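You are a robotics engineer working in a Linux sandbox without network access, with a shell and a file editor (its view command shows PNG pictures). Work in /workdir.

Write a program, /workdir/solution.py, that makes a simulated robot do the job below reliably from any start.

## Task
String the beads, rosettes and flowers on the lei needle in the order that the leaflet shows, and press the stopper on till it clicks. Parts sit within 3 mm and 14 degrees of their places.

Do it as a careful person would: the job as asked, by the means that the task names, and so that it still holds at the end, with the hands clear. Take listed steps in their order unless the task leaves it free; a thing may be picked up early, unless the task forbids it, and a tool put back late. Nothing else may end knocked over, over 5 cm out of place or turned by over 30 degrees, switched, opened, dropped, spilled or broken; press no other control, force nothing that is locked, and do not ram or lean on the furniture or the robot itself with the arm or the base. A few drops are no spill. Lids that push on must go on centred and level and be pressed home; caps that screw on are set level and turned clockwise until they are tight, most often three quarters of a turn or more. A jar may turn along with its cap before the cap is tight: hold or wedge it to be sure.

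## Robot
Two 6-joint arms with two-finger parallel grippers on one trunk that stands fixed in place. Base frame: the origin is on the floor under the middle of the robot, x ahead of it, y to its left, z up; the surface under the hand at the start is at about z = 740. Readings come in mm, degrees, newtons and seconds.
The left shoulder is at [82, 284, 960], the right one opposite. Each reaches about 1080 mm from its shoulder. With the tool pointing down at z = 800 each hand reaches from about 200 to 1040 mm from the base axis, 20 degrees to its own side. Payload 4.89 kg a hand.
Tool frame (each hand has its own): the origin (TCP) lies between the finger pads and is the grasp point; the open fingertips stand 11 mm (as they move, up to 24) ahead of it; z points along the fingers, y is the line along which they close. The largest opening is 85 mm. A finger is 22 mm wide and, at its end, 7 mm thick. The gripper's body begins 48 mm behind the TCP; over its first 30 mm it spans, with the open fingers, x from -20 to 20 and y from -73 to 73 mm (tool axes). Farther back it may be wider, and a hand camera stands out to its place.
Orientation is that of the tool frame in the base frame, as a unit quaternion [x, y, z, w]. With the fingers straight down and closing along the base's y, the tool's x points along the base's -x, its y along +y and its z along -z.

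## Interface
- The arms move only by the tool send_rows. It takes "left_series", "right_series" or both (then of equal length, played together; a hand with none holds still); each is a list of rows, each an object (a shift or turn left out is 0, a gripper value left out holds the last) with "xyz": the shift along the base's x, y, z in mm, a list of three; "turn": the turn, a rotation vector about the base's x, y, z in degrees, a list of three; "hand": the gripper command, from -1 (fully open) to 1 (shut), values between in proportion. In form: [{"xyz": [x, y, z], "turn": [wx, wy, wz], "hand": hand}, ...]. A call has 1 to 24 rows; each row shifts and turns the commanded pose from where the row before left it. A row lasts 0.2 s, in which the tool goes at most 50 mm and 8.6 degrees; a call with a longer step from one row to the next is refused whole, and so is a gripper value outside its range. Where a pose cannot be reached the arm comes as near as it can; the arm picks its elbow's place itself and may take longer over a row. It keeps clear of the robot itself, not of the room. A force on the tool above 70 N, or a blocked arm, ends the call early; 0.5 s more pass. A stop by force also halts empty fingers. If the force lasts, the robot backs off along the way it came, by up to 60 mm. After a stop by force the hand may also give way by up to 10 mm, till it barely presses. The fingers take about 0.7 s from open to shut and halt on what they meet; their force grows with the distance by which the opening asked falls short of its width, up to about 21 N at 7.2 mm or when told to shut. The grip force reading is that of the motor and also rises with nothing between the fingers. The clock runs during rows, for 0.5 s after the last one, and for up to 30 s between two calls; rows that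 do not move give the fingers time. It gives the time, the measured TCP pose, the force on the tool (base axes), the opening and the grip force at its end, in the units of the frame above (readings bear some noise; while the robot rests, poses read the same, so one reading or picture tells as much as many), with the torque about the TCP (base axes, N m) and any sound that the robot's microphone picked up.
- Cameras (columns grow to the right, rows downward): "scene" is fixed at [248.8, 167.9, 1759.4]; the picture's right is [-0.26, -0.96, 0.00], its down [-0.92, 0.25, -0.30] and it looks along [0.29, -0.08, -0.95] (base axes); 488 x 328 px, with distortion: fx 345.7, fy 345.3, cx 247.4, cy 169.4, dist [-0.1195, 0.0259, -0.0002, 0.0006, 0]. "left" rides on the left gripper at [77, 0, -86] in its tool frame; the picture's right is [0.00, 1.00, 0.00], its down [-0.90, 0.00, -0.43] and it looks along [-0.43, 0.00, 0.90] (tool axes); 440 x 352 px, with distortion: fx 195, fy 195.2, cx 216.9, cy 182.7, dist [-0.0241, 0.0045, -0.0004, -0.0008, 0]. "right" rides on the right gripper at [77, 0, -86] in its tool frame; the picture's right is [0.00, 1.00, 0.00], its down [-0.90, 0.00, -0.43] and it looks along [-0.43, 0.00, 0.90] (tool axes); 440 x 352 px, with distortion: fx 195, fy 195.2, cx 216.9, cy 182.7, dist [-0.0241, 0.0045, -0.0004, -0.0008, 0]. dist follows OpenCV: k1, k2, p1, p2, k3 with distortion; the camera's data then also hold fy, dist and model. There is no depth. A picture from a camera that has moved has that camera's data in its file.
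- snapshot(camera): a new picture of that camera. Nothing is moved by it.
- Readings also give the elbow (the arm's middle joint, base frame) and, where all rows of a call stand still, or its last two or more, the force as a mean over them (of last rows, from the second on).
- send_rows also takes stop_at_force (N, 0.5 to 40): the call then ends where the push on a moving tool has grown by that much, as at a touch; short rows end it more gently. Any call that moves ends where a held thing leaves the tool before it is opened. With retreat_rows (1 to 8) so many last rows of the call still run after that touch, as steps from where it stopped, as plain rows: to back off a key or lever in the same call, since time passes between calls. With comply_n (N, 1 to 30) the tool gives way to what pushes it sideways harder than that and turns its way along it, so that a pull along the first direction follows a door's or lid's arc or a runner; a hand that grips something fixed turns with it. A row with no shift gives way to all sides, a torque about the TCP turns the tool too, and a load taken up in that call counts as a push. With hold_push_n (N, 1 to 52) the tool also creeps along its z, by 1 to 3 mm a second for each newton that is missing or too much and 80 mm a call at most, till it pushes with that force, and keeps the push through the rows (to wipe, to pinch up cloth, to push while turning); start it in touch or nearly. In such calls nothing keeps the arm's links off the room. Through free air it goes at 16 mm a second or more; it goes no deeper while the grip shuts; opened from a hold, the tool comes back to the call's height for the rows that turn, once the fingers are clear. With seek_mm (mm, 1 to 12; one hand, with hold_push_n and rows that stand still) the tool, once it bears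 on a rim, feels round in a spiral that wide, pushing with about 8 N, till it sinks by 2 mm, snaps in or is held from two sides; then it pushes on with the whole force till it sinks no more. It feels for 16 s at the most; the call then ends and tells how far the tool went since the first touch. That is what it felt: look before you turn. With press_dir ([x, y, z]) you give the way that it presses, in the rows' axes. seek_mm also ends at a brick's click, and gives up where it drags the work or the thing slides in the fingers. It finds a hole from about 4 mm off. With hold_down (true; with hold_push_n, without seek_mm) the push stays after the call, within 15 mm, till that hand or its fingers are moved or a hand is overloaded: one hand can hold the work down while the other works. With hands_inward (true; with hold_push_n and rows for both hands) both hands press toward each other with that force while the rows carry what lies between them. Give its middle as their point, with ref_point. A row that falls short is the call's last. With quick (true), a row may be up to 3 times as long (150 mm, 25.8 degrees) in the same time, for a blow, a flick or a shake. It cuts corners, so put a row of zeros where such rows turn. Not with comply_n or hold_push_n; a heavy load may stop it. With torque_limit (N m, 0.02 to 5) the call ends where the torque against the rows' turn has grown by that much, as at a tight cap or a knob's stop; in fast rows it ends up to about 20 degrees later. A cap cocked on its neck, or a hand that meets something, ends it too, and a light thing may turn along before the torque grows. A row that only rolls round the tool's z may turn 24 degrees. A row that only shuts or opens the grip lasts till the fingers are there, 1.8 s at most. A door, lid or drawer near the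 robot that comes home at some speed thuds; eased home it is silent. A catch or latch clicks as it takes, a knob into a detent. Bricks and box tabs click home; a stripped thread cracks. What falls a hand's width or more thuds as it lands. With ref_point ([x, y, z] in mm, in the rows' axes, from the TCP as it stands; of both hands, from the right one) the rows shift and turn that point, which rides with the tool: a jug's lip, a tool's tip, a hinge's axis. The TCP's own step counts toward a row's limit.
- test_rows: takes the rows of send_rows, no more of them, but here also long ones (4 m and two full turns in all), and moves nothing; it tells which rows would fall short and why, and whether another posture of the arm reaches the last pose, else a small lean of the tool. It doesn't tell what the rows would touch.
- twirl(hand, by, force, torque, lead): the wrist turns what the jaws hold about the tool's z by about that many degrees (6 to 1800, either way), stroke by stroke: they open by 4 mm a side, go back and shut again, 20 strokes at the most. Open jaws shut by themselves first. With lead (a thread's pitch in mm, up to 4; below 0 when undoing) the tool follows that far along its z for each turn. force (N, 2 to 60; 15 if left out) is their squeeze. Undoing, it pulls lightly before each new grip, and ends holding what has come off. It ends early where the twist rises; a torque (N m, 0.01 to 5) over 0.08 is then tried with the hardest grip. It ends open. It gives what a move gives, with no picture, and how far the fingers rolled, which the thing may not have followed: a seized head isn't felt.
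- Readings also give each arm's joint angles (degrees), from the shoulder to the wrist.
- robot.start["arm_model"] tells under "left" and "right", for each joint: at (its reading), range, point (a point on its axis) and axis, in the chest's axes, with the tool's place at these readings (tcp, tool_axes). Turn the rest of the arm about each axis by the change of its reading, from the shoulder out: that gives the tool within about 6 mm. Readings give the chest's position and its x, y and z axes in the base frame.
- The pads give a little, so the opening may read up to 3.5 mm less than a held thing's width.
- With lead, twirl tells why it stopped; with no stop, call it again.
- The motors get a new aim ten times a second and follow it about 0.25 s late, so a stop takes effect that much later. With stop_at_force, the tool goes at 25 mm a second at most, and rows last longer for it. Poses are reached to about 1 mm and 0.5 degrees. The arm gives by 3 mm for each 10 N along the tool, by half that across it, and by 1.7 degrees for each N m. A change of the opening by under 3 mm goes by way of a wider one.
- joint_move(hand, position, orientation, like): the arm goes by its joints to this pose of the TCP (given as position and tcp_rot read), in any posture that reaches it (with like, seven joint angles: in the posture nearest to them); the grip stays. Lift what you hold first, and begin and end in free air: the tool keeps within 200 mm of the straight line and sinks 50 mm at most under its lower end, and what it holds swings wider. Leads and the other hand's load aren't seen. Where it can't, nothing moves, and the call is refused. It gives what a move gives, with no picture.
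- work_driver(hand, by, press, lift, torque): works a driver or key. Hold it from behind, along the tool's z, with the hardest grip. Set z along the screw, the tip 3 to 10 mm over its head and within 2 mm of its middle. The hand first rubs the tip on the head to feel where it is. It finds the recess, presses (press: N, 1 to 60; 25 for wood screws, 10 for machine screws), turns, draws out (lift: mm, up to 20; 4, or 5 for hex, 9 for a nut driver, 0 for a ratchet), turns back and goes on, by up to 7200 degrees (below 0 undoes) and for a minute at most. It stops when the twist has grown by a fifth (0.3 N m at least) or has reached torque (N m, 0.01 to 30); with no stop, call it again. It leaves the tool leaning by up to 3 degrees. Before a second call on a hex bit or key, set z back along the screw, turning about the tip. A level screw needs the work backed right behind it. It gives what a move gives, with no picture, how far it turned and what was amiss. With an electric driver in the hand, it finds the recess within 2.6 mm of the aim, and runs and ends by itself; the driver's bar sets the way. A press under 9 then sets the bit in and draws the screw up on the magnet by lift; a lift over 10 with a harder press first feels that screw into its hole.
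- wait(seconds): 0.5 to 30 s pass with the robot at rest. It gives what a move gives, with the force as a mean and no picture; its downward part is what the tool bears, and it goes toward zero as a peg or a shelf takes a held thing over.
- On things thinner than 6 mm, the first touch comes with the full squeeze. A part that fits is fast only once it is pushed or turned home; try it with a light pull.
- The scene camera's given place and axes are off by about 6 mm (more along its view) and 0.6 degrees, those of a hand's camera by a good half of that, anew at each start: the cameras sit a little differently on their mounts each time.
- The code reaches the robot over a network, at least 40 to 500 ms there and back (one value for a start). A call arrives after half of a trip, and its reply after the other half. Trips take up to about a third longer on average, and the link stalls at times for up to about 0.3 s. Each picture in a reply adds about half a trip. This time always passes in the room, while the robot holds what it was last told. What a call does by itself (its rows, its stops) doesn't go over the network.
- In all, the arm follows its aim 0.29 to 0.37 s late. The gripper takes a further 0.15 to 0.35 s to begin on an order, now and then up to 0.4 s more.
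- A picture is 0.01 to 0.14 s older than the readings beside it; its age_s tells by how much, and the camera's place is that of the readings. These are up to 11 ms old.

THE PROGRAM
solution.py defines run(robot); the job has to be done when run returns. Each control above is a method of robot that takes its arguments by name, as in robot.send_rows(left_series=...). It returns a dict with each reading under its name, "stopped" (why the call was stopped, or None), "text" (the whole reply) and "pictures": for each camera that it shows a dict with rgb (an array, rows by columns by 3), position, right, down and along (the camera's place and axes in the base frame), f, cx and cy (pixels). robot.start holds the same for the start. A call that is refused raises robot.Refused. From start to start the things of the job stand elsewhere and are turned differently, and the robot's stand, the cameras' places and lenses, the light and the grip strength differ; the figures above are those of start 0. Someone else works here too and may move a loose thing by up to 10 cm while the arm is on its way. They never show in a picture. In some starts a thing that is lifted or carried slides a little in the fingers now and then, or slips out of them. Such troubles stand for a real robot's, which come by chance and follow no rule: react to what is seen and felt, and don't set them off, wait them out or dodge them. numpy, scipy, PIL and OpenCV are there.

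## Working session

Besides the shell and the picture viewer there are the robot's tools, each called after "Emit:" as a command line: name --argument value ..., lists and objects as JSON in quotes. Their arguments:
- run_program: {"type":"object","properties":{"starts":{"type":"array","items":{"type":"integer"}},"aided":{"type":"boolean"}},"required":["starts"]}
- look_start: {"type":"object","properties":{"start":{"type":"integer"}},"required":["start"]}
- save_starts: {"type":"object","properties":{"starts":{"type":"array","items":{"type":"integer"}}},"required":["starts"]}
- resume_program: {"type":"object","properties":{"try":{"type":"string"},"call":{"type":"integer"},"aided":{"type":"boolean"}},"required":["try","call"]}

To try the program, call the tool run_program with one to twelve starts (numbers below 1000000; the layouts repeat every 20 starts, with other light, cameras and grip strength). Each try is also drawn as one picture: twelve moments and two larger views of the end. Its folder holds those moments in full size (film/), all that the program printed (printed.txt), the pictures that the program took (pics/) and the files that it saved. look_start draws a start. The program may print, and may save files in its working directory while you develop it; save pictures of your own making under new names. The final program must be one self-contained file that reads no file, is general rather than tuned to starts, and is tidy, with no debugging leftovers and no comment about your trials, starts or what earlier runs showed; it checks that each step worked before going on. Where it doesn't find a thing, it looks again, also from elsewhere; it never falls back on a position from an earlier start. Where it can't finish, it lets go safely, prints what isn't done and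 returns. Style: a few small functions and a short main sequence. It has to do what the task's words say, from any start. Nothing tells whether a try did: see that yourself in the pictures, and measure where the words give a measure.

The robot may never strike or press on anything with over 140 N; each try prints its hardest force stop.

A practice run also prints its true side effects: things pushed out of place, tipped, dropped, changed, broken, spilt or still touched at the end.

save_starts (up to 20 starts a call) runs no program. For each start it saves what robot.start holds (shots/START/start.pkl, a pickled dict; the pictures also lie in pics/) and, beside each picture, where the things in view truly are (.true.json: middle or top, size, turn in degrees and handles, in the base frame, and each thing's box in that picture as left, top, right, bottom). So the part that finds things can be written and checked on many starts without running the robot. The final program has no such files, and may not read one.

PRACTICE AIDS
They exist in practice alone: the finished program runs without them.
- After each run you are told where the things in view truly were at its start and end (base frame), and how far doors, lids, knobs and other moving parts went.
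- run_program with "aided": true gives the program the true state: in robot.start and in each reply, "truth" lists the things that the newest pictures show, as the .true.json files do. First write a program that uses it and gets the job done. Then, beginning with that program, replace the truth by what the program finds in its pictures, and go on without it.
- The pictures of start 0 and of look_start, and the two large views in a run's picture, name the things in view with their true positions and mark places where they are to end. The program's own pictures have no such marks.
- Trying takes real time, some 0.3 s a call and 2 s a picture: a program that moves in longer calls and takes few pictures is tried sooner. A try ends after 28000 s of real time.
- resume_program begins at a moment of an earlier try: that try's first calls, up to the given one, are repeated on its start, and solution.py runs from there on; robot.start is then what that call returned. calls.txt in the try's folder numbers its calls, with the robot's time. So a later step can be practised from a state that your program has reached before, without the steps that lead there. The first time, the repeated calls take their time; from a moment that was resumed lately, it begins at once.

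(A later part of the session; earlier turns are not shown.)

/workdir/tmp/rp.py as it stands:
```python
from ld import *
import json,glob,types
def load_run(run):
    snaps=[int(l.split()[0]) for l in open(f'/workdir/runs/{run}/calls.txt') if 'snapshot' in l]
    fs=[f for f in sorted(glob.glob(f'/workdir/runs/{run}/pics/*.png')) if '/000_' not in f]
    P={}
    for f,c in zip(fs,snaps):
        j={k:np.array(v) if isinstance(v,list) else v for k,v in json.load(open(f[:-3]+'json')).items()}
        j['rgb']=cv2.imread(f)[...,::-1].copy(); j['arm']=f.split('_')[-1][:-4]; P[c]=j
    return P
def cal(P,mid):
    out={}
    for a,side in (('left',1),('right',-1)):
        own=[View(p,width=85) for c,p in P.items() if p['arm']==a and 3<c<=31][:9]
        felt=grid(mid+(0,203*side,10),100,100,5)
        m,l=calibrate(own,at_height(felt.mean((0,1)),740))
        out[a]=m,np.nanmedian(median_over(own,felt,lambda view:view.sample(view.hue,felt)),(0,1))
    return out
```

Emit:
run_program --starts '[110,111,112,113,114,115,116,117,118,119]'

```text
start 110: the program ran to its end; ended at 939 s after 531 calls; force stops 0; side effects: none; picture: runs/034_start110/film.png
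truly, at the start (base frame, mm): glass bead middle [469.0, 135.0, 747.0], turned 92.0 degrees; ribbon rosette middle [670.0, 148.0, 762.0], turned -73.0 degrees; lei flower middle [570.0, -310.0, 761.0], turned -56.0 degrees; pearl bead middle [636.0, -116.0, 757.0], turned 121.0 degrees; ribbon rosette middle [670.0, 240.0, 762.0], turned -22.0 degrees; lei flower middle [670.0, -225.0, 761.0], turned -5.0 degrees; glass bead middle [653.0, 309.0, 747.0], turned -71.0 degrees; ribbon rosette middle [570.0, 149.0, 762.0], turned 29.0 degrees; lei flower middle [570.0, -225.0, 761.0], turned 46.0 degrees; pearl bead middle [482.0, -4.0, 747.0], turned 44.0 degrees; ribbon rosette middle [570.0, 241.0, 762.0], turned 80.0 degrees; lei flower middle [670.0, -310.0, 761.0], turned 97.0 degrees; glass bead middle [518.0, 308.0, 747.0], turned 54.0 degrees; needle stopper middle [477.0, -345.0, 750.0], turned -144.0 degrees; lei needle stand middle [610.0, -40.0, 820.0], turned -90.0 degrees; strand cutting mat middle [620.0, -40.0, 741.0], turned -90.0 degrees
truly, at the end (base frame, mm): glass bead middle [609.0, -40.0, 825.0], turned 78.0 degrees; ribbon rosette middle [609.0, -41.0, 860.0], turned 47.0 degrees; lei flower middle [609.0, -40.0, 791.0], turned 0.0 degrees; ribbon rosette middle [609.0, -40.0, 835.0], turned 0.0 degrees; lei flower middle [609.0, -40.0, 816.0], turned -45.0 degrees; glass bead middle [609.0, -40.0, 776.0], turned 30.0 degrees; ribbon rosette middle [609.0, -40.0, 810.0], turned -45.0 degrees; lei flower middle [609.0, -40.0, 841.0], turned 90.0 degrees; pearl bead middle [609.0, -40.0, 850.0], turned 22.0 degrees; ribbon rosette middle [609.0, -40.0, 786.0], turned -90.0 degrees; lei flower middle [610.0, -40.0, 866.0], turned 135.0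 degrees; glass bead middle [609.0, -40.0, 875.0], turned 145.0 degrees; needle stopper middle [610.0, -40.0, 895.0], turned -160.0 degrees; strand petal board middle [620.0, -243.0, 751.0], turned -90.0 degrees; strand rosette board middle [620.0, 164.0, 751.0], turned -90.0 degrees; lei needle stand middle [610.0, -40.0, 820.0], turned -90.0 degrees
Trying again: the stopper has shifted too far in the fingers.

start 111: the program ran to its end; ended at 829 s after 526 calls; force stops 0; side effects: none; picture: runs/034_start111/film.png
truly, at the start (base frame, mm): glass bead middle [845.0, 77.0, 749.0], turned 120.0 degrees; ribbon rosette middle [770.0, 199.0, 762.0], turned -73.0 degrees; lei flower middle [670.0, -260.0, 761.0], turned -56.0 degrees; pearl bead middle [753.0, -359.0, 747.0], turned 52.0 degrees; ribbon rosette middle [770.0, 291.0, 762.0], turned -22.0 degrees; lei flower middle [770.0, -175.0, 761.0], turned -5.0 degrees; glass bead middle [798.0, 68.0, 750.0], turned 164.0 degrees; ribbon rosette middle [670.0, 199.0, 762.0], turned 29.0 degrees; lei flower middle [670.0, -175.0, 761.0], turned 46.0 degrees; pearl bead middle [819.0, 12.0, 750.0], turned 126.0 degrees; ribbon rosette middle [670.0, 291.0, 762.0], turned 80.0 degrees; lei flower middle [770.0, -260.0, 761.0], turned 97.0 degrees; glass bead middle [559.0, 77.0, 747.0], turned 103.0 degrees; needle stopper middle [561.0, -43.0, 750.0], turned 36.0 degrees; strand petal board middle [720.0, -193.0, 751.0], turned -90.0 degrees; strand rosette board middle [720.0, 213.0, 751.0], turned -90.0 degrees
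truly, at the end (base frame, mm): glass bead middle [709.0, 8.0, 825.0], turned -162.0 degrees; ribbon rosette middle [709.0, 9.0, 835.0], turned 0.0 degrees; lei flower middle [709.0, 8.0, 791.0], turned 0.0 degrees; pearl bead middle [709.0, 8.0, 850.0], turned 59.0 degrees; ribbon rosette middle [709.0, 8.0, 860.0], turned 45.0 degrees; lei flower middle [709.0, 9.0, 816.0], turned -47.0 degrees; glass bead middle [709.0, 8.0, 875.0], turned 72.0 degrees; ribbon rosette middle [709.0, 8.0, 786.0], turned -90.0 degrees; lei flower middle [709.0, 8.0, 841.0], turned 91.0 degrees; ribbon rosette middle [709.0, 8.0, 810.0], turned -46.0 degrees; lei flower middle [709.0, 9.0, 865.0], turned 135.0 degrees; needle stopper middle [709.0, 8.0, 895.0], turned 41.0 degrees; strand rosette board middle [719.0, 213.0, 751.0], turned -90.0 degrees; strand petal board middle [720.0, -193.0, 751.0], turned -90.0 degrees

start 112: the program ran to its end; ended at 888 s after 587 calls; force stops 0; side effects: none; picture: runs/034_start112/film.png
truly, at the start (base frame, mm): glass bead middle [773.0, -3.0, 750.0], turned 174.0 degrees; ribbon rosette middle [720.0, 149.0, 762.0], turned -73.0 degrees; lei flower middle [620.0, -311.0, 761.0], turned -56.0 degrees; pearl bead middle [572.0, -92.0, 750.0], turned -135.0 degrees; ribbon rosette middle [720.0, 241.0, 762.0], turned -22.0 degrees; lei flower middle [720.0, -226.0, 761.0], turned -5.0 degrees; glass bead middle [804.0, 128.0, 749.0], turned -158.0 degrees; ribbon rosette middle [620.0, 149.0, 762.0], turned 29.0 degrees; lei flower middle [620.0, -226.0, 761.0], turned 46.0 degrees; pearl bead middle [787.0, -278.0, 757.0], turned 50.0 degrees; ribbon rosette middle [620.0, 241.0, 762.0], turned 80.0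 degrees; lei flower middle [720.0, -311.0, 761.0], turned 97.0 degrees; glass bead middle [719.0, 332.0, 747.0], turned 31.0 degrees; needle stopper middle [784.0, -317.0, 760.0], turned 78.0 degrees; strand petal board middle [670.0, -243.0, 751.0], turned -90.0 degrees; lei needle stand middle [660.0, -40.0, 820.0], turned -90.0 degrees
truly, at the end (base frame, mm): glass bead middle [659.0, -39.0, 875.0], turned -162.0 degrees; ribbon rosette middle [659.0, -39.0, 860.0], turned 45.0 degrees; lei flower middle [660.0, -39.0, 791.0], turned -1.0 degrees; pearl bead middle [659.0, -39.0, 801.0], turned -72.0 degrees; ribbon rosette middle [659.0, -39.0, 835.0], turned 1.0 degrees; lei flower middle [660.0, -39.0, 816.0], turned -45.0 degrees; glass bead middle [659.0, -39.0, 825.0], turned -103.0 degrees; ribbon rosette middle [660.0, -39.0, 786.0], turned -89.0 degrees; lei flower middle [659.0, -39.0, 841.0], turned 91.0 degrees; pearl bead middle [660.0, -39.0, 850.0], turned 57.0 degrees; ribbon rosette middle [659.0, -39.0, 810.0], turned -45.0 degrees; lei flower middle [660.0, -40.0, 865.0], turned 134.0 degrees; needle stopper middle [660.0, -39.0, 895.0], turned 81.0 degrees; strand petal board middle [670.0, -243.0, 751.0], turned -90.0 degrees; strand rosette board middle [670.0, 163.0, 751.0], turned -90.0 degrees; lei needle stand middle [660.0, -39.0, 820.0], turned -90.0 degrees

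start 113: the program ran to its end; ended at 847 s after 490 calls; force stops 0; side effects: none; picture: runs/034_start113/film.png
truly, at the start (base frame, mm): glass bead middle [868.0, 43.0, 757.0], turned 178.0 degrees; ribbon rosette middle [820.0, 148.0, 762.0], turned -73.0 degrees; lei flower middle [720.0, -311.0, 761.0], turned -56.0 degrees; pearl bead middle [883.0, -41.0, 750.0], turned 121.0 degrees; ribbon rosette middle [820.0, 240.0, 762.0], turned -22.0 degrees; lei flower middle [820.0, -226.0, 761.0], turned -5.0 degrees; glass bead middle [871.0, 317.0, 747.0], turned -71.0 degrees; ribbon rosette middle [720.0, 148.0, 762.0], turned 29.0 degrees; lei flower middle [720.0, -226.0, 761.0], turned 46.0 degrees; pearl bead middle [688.0, -405.0, 747.0], turned 33.0 degrees; ribbon rosette middle [720.0, 240.0, 762.0], turned 80.0 degrees; lei flower middle [820.0, -311.0, 761.0], turned 97.0 degrees; glass bead middle [624.0, 238.0, 747.0], turned -123.0 degrees; needle stopper middle [652.0, -313.0, 760.0], turned 70.0 degrees; strand petal board middle [770.0, -243.0, 751.0], turned -90.0 degrees; lei needle stand middle [760.0, -40.0, 820.0], turned -90.0 degrees
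truly, at the end (base frame, mm): glass bead middle [759.0, -41.0, 875.0], turned 173.0 degrees; ribbon rosette middle [758.0, -41.0, 860.0], turned 45.0 degrees; lei flower middle [758.0, -42.0, 791.0], turned 0.0 degrees; ribbon rosette middle [759.0, -42.0, 786.0], turned -90.0 degrees; lei flower middle [759.0, -41.0, 816.0], turned -44.0 degrees; ribbon rosette middle [758.0, -42.0, 810.0], turned -44.0 degrees; lei flower middle [758.0, -41.0, 841.0], turned 90.0 degrees; pearl bead middle [759.0, -42.0, 850.0], turned 32.0 degrees; ribbon rosette middle [759.0, -41.0, 835.0], turned 0.0 degrees; lei flower middle [758.0, -42.0, 865.0], turned 135.0 degrees; needle stopper middle [759.0, -41.0, 895.0], turned 75.0 degrees; strand petal board middle [770.0, -243.0, 751.0], turned -90.0 degrees; strand rosette board middle [770.0, 163.0, 751.0], turned -90.0 degrees; lei needle stand middle [759.0, -41.0, 820.0], turned -90.0 degrees; strand cutting mat middle [769.0, -41.0, 741.0], turned -90.0 degrees

start 114: the program ran to its end; ended at 1141 s after 665 calls; force stops 0; side effects: none; picture: runs/034_start114/film.png
truly, at the start (base frame, mm): glass bead middle [734.0, 125.0, 757.0], turned 96.0 degrees; ribbon rosette middle [670.0, 148.0, 762.0], turned -73.0 degrees; lei flower middle [570.0, -310.0, 761.0], turned -56.0 degrees; pearl bead middle [737.0, -236.0, 757.0], turned -70.0 degrees; ribbon rosette middle [670.0, 240.0, 762.0], turned -22.0 degrees; lei flower middle [670.0, -225.0, 761.0], turned -5.0 degrees; glass bead middle [485.0, 76.0, 747.0], turned -74.0 degrees; ribbon rosette middle [570.0, 148.0, 762.0], turned 29.0 degrees; lei flower middle [570.0, -225.0, 761.0], turned 46.0 degrees; pearl bead middle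 [480.0, -243.0, 747.0], turned 5.0 degrees; ribbon rosette middle [570.0, 240.0, 762.0], turned 80.0 degrees; lei flower middle [670.0, -310.0, 761.0], turned 97.0 degrees; glass bead middle [459.0, -87.0, 747.0], turned -178.0 degrees; needle stopper middle [626.0, -392.0, 748.0], turned 8.0 degrees; strand rosette board middle [620.0, 163.0, 751.0], turned -90.0 degrees; lei needle stand middle [610.0, -40.0, 820.0], turned -90.0 degrees
truly, at the end (base frame, mm): glass bead middle [610.0, -43.0, 875.0], turned 94.0 degrees; ribbon rosette middle [610.0, -43.0, 860.0], turned 45.0 degrees; lei flower middle [610.0, -42.0, 791.0], turned 1.0 degrees; ribbon rosette middle [610.0, -43.0, 835.0], turned -1.0 degrees; lei flower middle [610.0, -43.0, 816.0], turned -44.0 degrees; ribbon rosette middle [610.0, -42.0, 810.0], turned -46.0 degrees; lei flower middle [610.0, -42.0, 841.0], turned 89.0 degrees; ribbon rosette middle [610.0, -42.0, 786.0], turned -81.0 degrees; lei flower middle [610.0, -43.0, 865.0], turned 135.0 degrees; needle stopper middle [610.0, -42.0, 895.0], turned -101.0 degrees; strand petal board middle [620.0, -243.0, 751.0], turned -90.0 degrees; strand rosette board middle [620.0, 162.0, 751.0], turned -90.0 degrees; lei needle stand middle [610.0, -42.0, 820.0], turned -90.0 degrees; strand cutting mat middle [620.0, -41.0, 741.0], turned -90.0 degrees
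Trying again: the pearl bead does not show on the needle.
Trying again: the purple flower lay 9 degrees off its place.

start 115: the program ran to its end; ended at 778 s after 526 calls; force stops 0; side effects: none; picture: runs/034_start115/film.png
truly, at the start (base frame, mm): glass bead middle [673.0, 334.0, 747.0], turned 60.0 degrees; ribbon rosette middle [770.0, 148.0, 762.0], turned -73.0 degrees; lei flower middle [670.0, -310.0, 761.0], turned -56.0 degrees; pearl bead middle [614.0, 11.0, 750.0], turned -176.0 degrees; ribbon rosette middle [770.0, 240.0, 762.0], turned -22.0 degrees; lei flower middle [770.0, -225.0, 761.0], turned -5.0 degrees; glass bead middle [598.0, 147.0, 757.0], turned 28.0 degrees; ribbon rosette middle [670.0, 148.0, 762.0], turned 29.0 degrees; lei flower middle [670.0, -225.0, 761.0], turned 46.0 degrees; pearl bead middle [636.0, -167.0, 757.0], turned -61.0 degrees; ribbon rosette middle [670.0, 241.0, 762.0], turned 80.0 degrees; lei flower middle [770.0, -310.0, 761.0], turned 97.0 degrees; glass bead middle [567.0, -50.0, 747.0], turned 25.0 degrees; needle stopper middle [567.0, -117.0, 750.0], turned 147.0 degrees; lei needle stand middle [710.0, -40.0, 820.0], turned -90.0 degrees; strand cutting mat middle [720.0, -40.0, 741.0], turned -90.0 degrees
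truly, at the end (base frame, mm): ribbon rosette middle [709.0, -43.0, 835.0], turned 0.0 degrees; lei flower middle [709.0, -43.0, 791.0], turned -2.0 degrees; ribbon rosette middle [709.0, -43.0, 860.0], turned 45.0 degrees; lei flower middle [708.0, -43.0, 816.0], turned -51.0 degrees; glass bead middle [709.0, -42.0, 875.0], turned 20.0 degrees; ribbon rosette middle [709.0, -43.0, 811.0], turned -45.0 degrees; lei flower middle [709.0, -43.0, 841.0], turned 90.0 degrees; ribbon rosette middle [709.0, -43.0, 786.0], turned -96.0 degrees; lei flower middle [709.0, -42.0, 866.0], turned 138.0 degrees; needle stopper middle [709.0, -43.0, 895.0], turned 157.0 degrees; strand petal board middle [720.0, -243.0, 751.0], turned -90.0 degrees; strand rosette board middle [719.0, 163.0, 751.0], turned -90.0 degrees; lei needle stand middle [709.0, -43.0, 820.0], turned -90.0 degrees

start 116: the program ran to its end; ended at 949 s after 558 calls; force stops 0; side effects: none; picture: runs/034_start116/film.png
truly, at the start (base frame, mm): glass bead middle [570.0, 258.0, 747.0], turned -160.0 degrees; ribbon rosette middle [770.0, 249.0, 762.0], turned -73.0 degrees; lei flower middle [670.0, -211.0, 761.0], turned -56.0 degrees; pearl bead middle [826.0, 89.0, 750.0], turned 131.0 degrees; ribbon rosette middle [770.0, 341.0, 762.0], turned -22.0 degrees; lei flower middle [770.0, -126.0, 761.0], turned -5.0 degrees; glass bead middle [615.0, 381.0, 757.0], turned 36.0 degrees; ribbon rosette middle [670.0, 249.0, 762.0], turned 29.0 degrees; lei flower middle [670.0, -126.0, 761.0], turned 46.0 degrees; pearl bead middle [566.0, -177.0, 747.0], turned 156.0 degrees; ribbon rosette middle [670.0, 341.0, 762.0], turned 80.0 degrees; lei flower middle [770.0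, -211.0, 761.0], turned 97.0 degrees; glass bead middle [837.0, 276.0, 757.0], turned 149.0 degrees; needle stopper middle [868.0, -91.0, 748.0], turned 54.0 degrees; strand rosette board middle [720.0, 263.0, 751.0], turned -90.0 degrees; strand petal board middle [720.0, -143.0, 751.0], turned -90.0 degrees
truly, at the end (base frame, mm): ribbon rosette middle [709.0, 57.0, 835.0], turned -4.0 degrees; lei flower middle [709.0, 57.0, 791.0], turned 0.0 degrees; ribbon rosette middle [709.0, 57.0, 860.0], turned 45.0 degrees; lei flower middle [708.0, 57.0, 816.0], turned -45.0 degrees; ribbon rosette middle [708.0, 57.0, 811.0], turned -45.0 degrees; lei flower middle [708.0, 58.0, 841.0], turned 86.0 degrees; ribbon rosette middle [708.0, 57.0, 786.0], turned -90.0 degrees; lei flower middle [709.0, 58.0, 865.0], turned 132.0 degrees; glass bead middle [708.0, 57.0, 875.0], turned 153.0 degrees; needle stopper middle [709.0, 58.0, 895.0], turned 110.0 degrees; strand rosette board middle [720.0, 263.0, 751.0], turned -90.0 degrees; strand petal board middle [720.0, -143.0, 751.0], turned -90.0 degrees; lei needle stand middle [709.0, 58.0, 820.0], turned -90.0 degrees; strand cutting mat middle [719.0, 59.0, 741.0], turned -90.0 degrees

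start 117: the program ran to its end; ended at 776 s after 500 calls; force stops 0; side effects: none; picture: runs/034_start117/film.png
truly, at the start (base frame, mm): glass bead middle [422.0, 244.0, 747.0], turned 119.0 degrees; ribbon rosette middle [620.0, 198.0, 762.0], turned -73.0 degrees; lei flower middle [520.0, -261.0, 761.0], turned -56.0 degrees; pearl bead middle [690.0, -303.0, 757.0], turned -85.0 degrees; ribbon rosette middle [620.0, 290.0, 762.0], turned -22.0 degrees; lei flower middle [620.0, -176.0, 761.0], turned -5.0 degrees; glass bead middle [565.0, 372.0, 747.0], turned 88.0 degrees; ribbon rosette middle [520.0, 199.0, 762.0], turned 29.0 degrees; lei flower middle [520.0, -176.0, 761.0], turned 46.0 degrees; pearl bead middle [659.0, -31.0, 750.0], turned -86.0 degrees; ribbon rosette middle [520.0, 291.0, 762.0], turned 80.0 degrees; lei flower middle [620.0, -261.0, 761.0], turned 97.0 degrees; glass bead middle [664.0, 27.0, 750.0], turned -1.0 degrees; needle stopper middle [670.0, -214.0, 760.0], turned 58.0 degrees; strand petal board middle [570.0, -193.0, 751.0], turned -90.0 degrees; strand leaflet middle [849.0, -91.0, 873.0], turned -94.0 degrees
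truly, at the end (base frame, mm): ribbon rosette middle [558.0, 8.0, 860.0], turned 45.0 degrees; lei flower middle [558.0, 8.0, 791.0], turned -1.0 degrees; ribbon rosette middle [559.0, 8.0, 810.0], turned -45.0 degrees; lei flower middle [558.0, 8.0, 816.0], turned -45.0 degrees; ribbon rosette middle [558.0, 8.0, 835.0], turned -1.0 degrees; lei flower middle [558.0, 8.0, 841.0], turned 89.0 degrees; ribbon rosette middle [559.0, 8.0, 786.0], turned -91.0 degrees; lei flower middle [559.0, 8.0, 865.0], turned 135.0 degrees; glass bead middle [559.0, 8.0, 875.0], turned 17.0 degrees; needle stopper middle [559.0, 8.0, 895.0], turned 65.0 degrees; strand rosette board middle [568.0, 214.0, 751.0], turned -90.0 degrees; strand petal board middle [570.0, -194.0, 751.0], turned -90.0 degrees

start 118: the program ran to its end; ended at 861 s after 498 calls; force stops 0; side effects: none; picture: runs/034_start118/film.png
truly, at the start (base frame, mm): glass bead middle [647.0, 27.0, 748.0], turned -68.0 degrees; ribbon rosette middle [770.0, 149.0, 762.0], turned -73.0 degrees; lei flower middle [670.0, -311.0, 761.0], turned -56.0 degrees; pearl bead middle [839.0, -328.0, 757.0], turned -127.0 degrees; ribbon rosette middle [770.0, 241.0, 762.0], turned -22.0 degrees; lei flower middle [770.0, -226.0, 761.0], turned -5.0 degrees; glass bead middle [837.0, 112.0, 757.0], turned -173.0 degrees; ribbon rosette middle [670.0, 149.0, 762.0], turned 29.0 degrees; lei flower middle [670.0, -226.0, 761.0], turned 46.0 degrees; pearl bead middle [567.0, -226.0, 747.0], turned 133.0 degrees; ribbon rosette middle [670.0, 241.0, 762.0], turned 80.0 degrees; lei flower middle [770.0, -311.0, 761.0], turned 97.0 degrees; glass bead middle [786.0, -55.0, 750.0], turned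 36.0 degrees; needle stopper middle [601.0, -320.0, 760.0], turned 162.0 degrees; strand petal board middle [720.0, -243.0, 751.0], turned -90.0 degrees; strand rosette board middle [720.0, 163.0, 751.0], turned -90.0 degrees
truly, at the end (base frame, mm): ribbon rosette middle [711.0, -43.0, 835.0], turned -2.0 degrees; lei flower middle [710.0, -42.0, 791.0], turned 2.0 degrees; ribbon rosette middle [711.0, -44.0, 860.0], turned 44.0 degrees; lei flower middle [711.0, -42.0, 816.0], turned -47.0 degrees; glass bead middle [710.0, -44.0, 875.0], turned -176.0 degrees; ribbon rosette middle [711.0, -43.0, 810.0], turned -47.0 degrees; lei flower middle [711.0, -43.0, 841.0], turned 90.0 degrees; ribbon rosette middle [711.0, -43.0, 786.0], turned -90.0 degrees; lei flower middle [710.0, -44.0, 865.0], turned 135.0 degrees; needle stopper middle [711.0, -43.0, 895.0], turned 165.0 degrees; strand petal board middle [720.0, -243.0, 751.0], turned -90.0 degrees; strand rosette board middle [720.0, 163.0, 751.0], turned -90.0 degrees; lei needle stand middle [711.0, -43.0, 820.0], turned -90.0 degrees

start 119: the program ran to its end; ended at 855 s after 527 calls; force stops 0; side effects: none; picture: runs/034_start119/film.png
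truly, at the start (base frame, mm): glass bead middle [664.0, 316.0, 757.0], turned -30.0 degrees; ribbon rosette middle [820.0, 198.0, 762.0], turned -73.0 degrees; lei flower middle [720.0, -260.0, 761.0], turned -56.0 degrees; pearl bead middle [662.0, -197.0, 757.0], turned -149.0 degrees; ribbon rosette middle [820.0, 290.0, 762.0], turned -22.0 degrees; lei flower middle [820.0, -175.0, 761.0], turned -5.0 degrees; glass bead middle [824.0, 101.0, 757.0], turned -31.0 degrees; ribbon rosette middle [720.0, 198.0, 762.0], turned 29.0 degrees; lei flower middle [720.0, -175.0, 761.0], turned 46.0 degrees; pearl bead middle [891.0, -39.0, 750.0], turned -31.0 degrees; ribbon rosette middle [720.0, 290.0, 762.0], turned 80.0 degrees; lei flower middle [820.0, -260.0, 761.0], turned 97.0 degrees; glass bead middle [621.0, 138.0, 748.0], turned 139.0 degrees; needle stopper middle [831.0, -126.0, 760.0], turned -19.0 degrees; strand rosette board middle [770.0, 213.0, 751.0], turned -90.0 degrees; strand petal board middle [770.0, -193.0, 751.0], turned -90.0 degrees
truly, at the end (base frame, mm): ribbon rosette middle [759.0, 12.0, 860.0], turned 47.0 degrees; lei flower middle [759.0, 12.0, 791.0], turned -1.0 degrees; ribbon rosette middle [759.0, 12.0, 786.0], turned -93.0 degrees; lei flower middle [759.0, 12.0, 816.0], turned -44.0 degrees; glass bead middle [760.0, 12.0, 875.0], turned -67.0 degrees; ribbon rosette middle [759.0, 12.0, 810.0], turned -44.0 degrees; lei flower middle [759.0, 12.0, 841.0], turned 89.0 degrees; ribbon rosette middle [759.0, 12.0, 835.0], turned 1.0 degrees; lei flower middle [759.0, 11.0, 865.0], turned 135.0 degrees; needle stopper middle [759.0, 12.0, 895.0], turned -61.0 degrees; strand rosette board middle [770.0, 214.0, 751.0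], turned -90.0 degrees; strand petal board middle [770.0, -193.0, 751.0], turned -90.0 degrees
```

```bash
cd /workdir; cmp solution.py tmp/final_v11.py && echo same; wc solution.py; ls runs | tail -12; cat tmp/chk.py; cat tmp/seq.py
```

```text
same
 1141  6791 55017 solution.py
033_start108
033_start53
034_start110
034_start111
034_start112
034_start113
034_start114
034_start115
034_start116
034_start117
034_start118
034_start119
from rp import *
S={70:(610,-40),71:(710,10),72:(660,-40),73:(760,-40),74:(610,-40),75:(710,-40),76:(710,60),77:(560,10),78:(710,-40),79:(760,10)}
rows=[]
for s,xy in S.items():
    P=load_run(f'028_start{s}'); C=cal(P,np.array([xy[0]+10,xy[1],740.])); ims=[]; track=[]
    for c,p in P.items():
        R=np.array([p[k] for k in ('right','down','along')]).T; tool=R@np.array([[0,1,0],[-.9,0,-.43],[-.43,0,.9]]); tcp=p['position']-tool@CAMERA
        if tool[2,2]>-.98 or distance(tcp[:2],xy)>11 or abs(tcp[2]-940)>3.5: continue
        if c+2 in P and c-2 not in P and distance(P[c+2]['position'],p['position'])<3 or (len(ims)==13 and c-4 not in P):
            v=View(p,C[p['arm']][0],30,C[p['arm']][1]); z=740+COLLAR+sum(k.height for k,_ in STRAND[:len(ims)+1])
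            ims.append(patch(v,at_height(tcp,z-4),28,96)[1]); st=fit([v],Thing(DISC,at_height(tcp,751)),(5,5,0),(0,0,0)).centre; track.append(f"{c}{p['arm'][0]}({st[0]-xy[0]:.0f},{st[1]-xy[1]:.1f})")
    cv2.putText(ims[0],str(s),(2,14),0,.5,(255,255,0),1); rows+= (ims+[np.zeros_like(ims[0])]*16)[:16]; print(s,len(ims),*track,flush=True)
save('o',tile(rows,16))
from ld import *
import json,glob,sys
run,a,b=sys.argv[1],int(sys.argv[2]),int(sys.argv[3])
snaps=[l.split() for l in open(f'../runs/{run}/calls.txt') if 'snapshot' in l]
fs=[f for f in sorted(glob.glob(f'../runs/{run}/pics/*.png')) if '/000_' not in f]
ims=[]
for f,c in zip(fs,snaps):
    if a<=int(c[0])<=b:
        im=cv2.imread(f)[...,::-1].copy(); j=json.load(open(f[:-3]+'json'))
        cv2.putText(im,f"{c[0]} {c[1]}s {f.split('_')[-1][0]} {np.round(j['position']).astype(int)}",(3,16),0,.55,(255,255,0),2); ims.append(im)
print(len(fs),len(snaps),len(ims)); save('o',tile(ims,int(sys.argv[4]) if len(sys.argv)>4 else 4))
```

```bash
cd /workdir; cat runs/034_start114/printed.txt | head -40; cat runs/034_start110/printed.txt | head -20; ls runs/034_start114
```

```text
Trying again: the pearl bead does not show on the needle.
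Trying again: the purple flower lay 9 degrees off its place.
Trying again: the stopper has shifted too far in the fingers.
calls.txt
film
film.png
pics
printed.txt
solution.py
```

```bash
cd /workdir; grep -n "^STRAND" -A8 solution.py; sed -n 1,60p runs/034_start114/calls.txt | cut -c1-150; wc -l runs/034_start11*/calls.txt
```

```text
554:STRAND = [(GLASS, 0), (ROSETTE, -90), (PURPLE, -90), (PEARL, 0), (ROSETTE, -45), (BLUE, -45),
555-          (GLASS, 0), (ROSETTE, 0), (PINK, 0), (PEARL, 0), (ROSETTE, 45), (PURPLE, 45),
556-          (GLASS, 0), (STOPPER, 0)]  # the leaflet's order from the bottom up, each with its yaw on the mat
557-COLLAR, TIP = 29.0, 156.0  # the needle's free length begins and ends so far above the table
558-HIGH_LOOKS = [(10, 170, 280, 0, 25), (60, 170, 210, 0, 0), (70, 330, 210, 0, -5),
559-              (-50, 330, 210, 20, -25), (-70, 200, 220, 0, -15)]  # poses of the left hand from the mat
560-LOW_LOOKS = [(-10, 230, 130, -50, -20), (-40, 290, 140, -85, 10), (-40, 250, 150, -20, 20), (-30, 200, 130, 60, 0)]
561-LATTICE = np.array(list(product((0, 0.5, 1), repeat=3)))
562-
1 1.5 s send_rows
2 1.8 s snapshot
3 2.2 s snapshot
4 4.8 s send_rows
5 5.1 s snapshot
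6 5.5 s snapshot
7 7.9 s send_rows
8 8.2 s snapshot
9 8.6 s snapshot
10 11.4 s send_rows
11 11.6 s snapshot
12 12.1 s snapshot
13 15.3 s send_rows
14 15.6 s snapshot
15 16.1 s snapshot
16 18.8 s send_rows
17 19.1 s snapshot
18 19.5 s snapshot
19 21.3 s send_rows
20 21.5 s snapshot
21 22.0 s snapshot
22 24.0 s send_rows
23 24.2 s snapshot
24 24.6 s snapshot
25 26.6 s send_rows
26 26.9 s snapshot
27 27.3 s snapshot
28 29.1 s send_rows
29 29.4 s snapshot
30 29.8 s snapshot
31 61.3 s send_rows
32 63.5 s send_rows
33 63.7 s snapshot
34 65.7 s send_rows
35 66.0 s snapshot
36 68.8 s send_rows
37 69.0 s snapshot
38 72.1 s send_rows
39 73.5 s send_rows
40 74.8 s send_rows
41 75.0 s snapshot
42 77.3 s send_rows
43 79.2 s send_rows
44 80.8 s send_rows
45 82.4 s send_rows
46 85.1 s send_rows
47 85.4 s snapshot
48 87.4 s send_rows
49 87.6 s snapshot
50 89.7 s send_rows
51 90.0 s snapshot
52 92.1 s send_rows
53 93.4 s send_rows
54 94.6 s send_rows
55 99.5 s send_rows
56 102.7 s send_rows
57 104.4 s send_rows
58 106.2 s send_rows
59 107.4 s send_rows
60 107.7 s snapshot
   531 runs/034_start110/calls.txt
   526 runs/034_start111/calls.txt
   587 runs/034_start112/calls.txt
   490 runs/034_start113/calls.txt
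   665 runs/034_start114/calls.txt
   526 runs/034_start115/calls.txt
   558 runs/034_start116/calls.txt
   500 runs/034_start117/calls.txt
   498 runs/034_start118/calls.txt
   527 runs/034_start119/calls.txt
  5408 total
```

View /workdir/runs/034_start114/film.png

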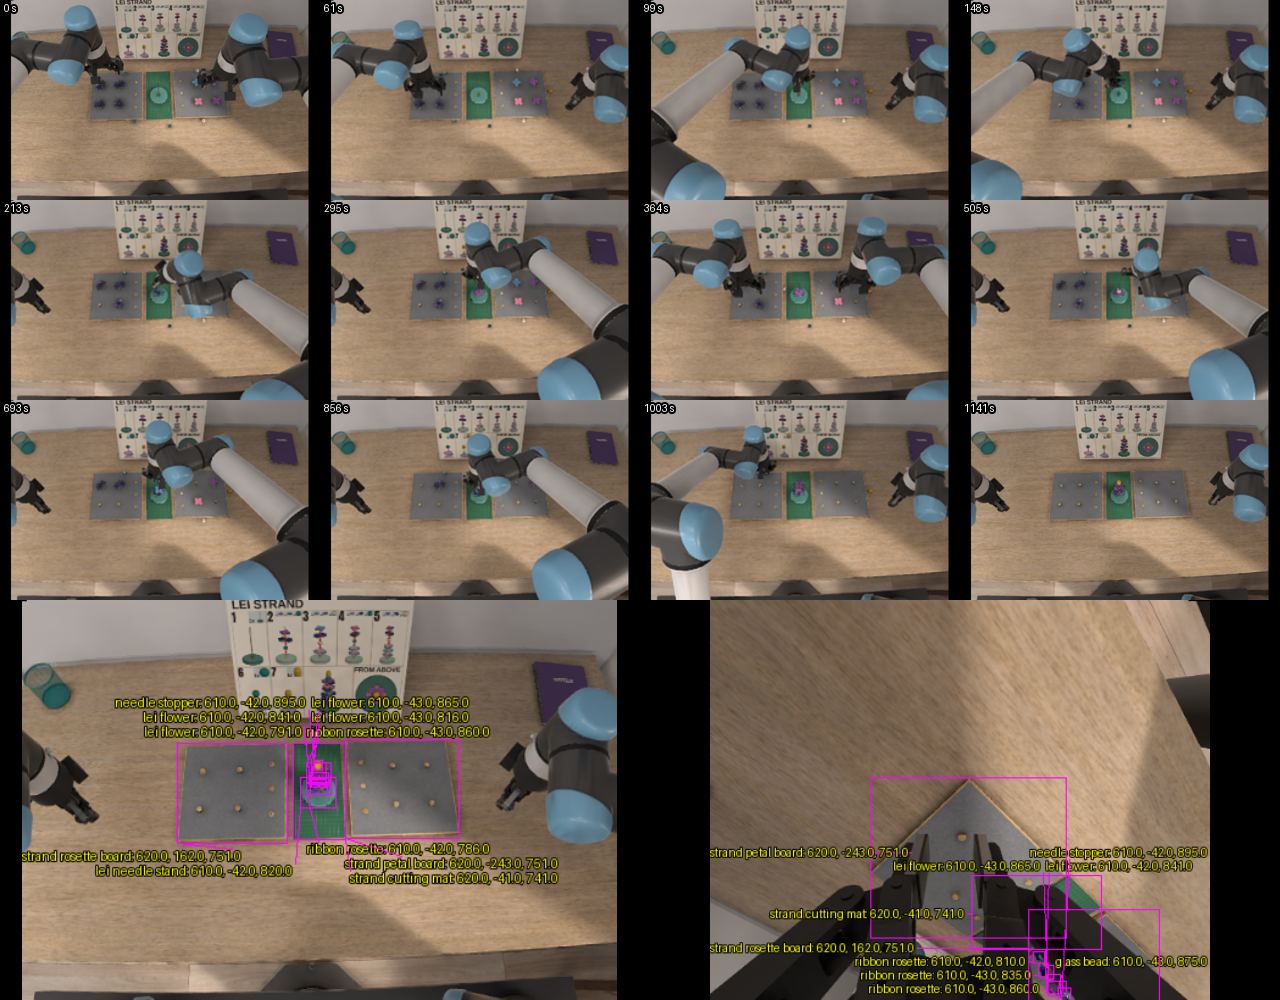

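```bash
cd /workdir; awk '$2>225 && $2<330' runs/034_start114/calls.txt | tr '\n' ';' | sed 's/ s send_rows/r/g; s/ s snapshot/S/g'; echo; cd tmp; python seq.py 034_start114 135 178 4
```

```text
123 228.9r;124 230.6r;125 233.1r;126 234.7r;127 235.0S;128 236.4r;129 236.6S;130 240.7r;131 241.0S;132 243.0r;133 243.3S;134 245.3r;135 245.6S;136 248.3r;137 249.8r;138 251.0r;139 252.3r;140 253.5r;141 253.8S;142 256.1r;143 257.9r;144 259.5r;145 261.2r;146 263.9r;147 264.1S;148 266.1r;149 266.4S;150 268.6r;151 268.9S;152 270.9r;153 272.2r;154 275.1r;155 276.8r;156 277.0S;157 278.9r;158 280.1r;159 282.5r;160 284.0r;161 284.2S;162 285.8r;163 288.6r;164 290.0r;165 290.3S;166 292.1r;167 294.7r;168 296.1r;169 296.4S;170 298.0r;171 299.3r;172 300.5r;173 303.1r;174 304.5r;175 304.8S;176 306.6r;177 309.4r;178 310.8r;179 311.1S;180 312.7r;181 313.9r;182 315.2r;183 316.4r;184 319.1r;185 320.6r;186 320.8S;187 322.4r;188 323.7r;189 324.9r;190 326.1r;191 327.4r;
190 190 10
```

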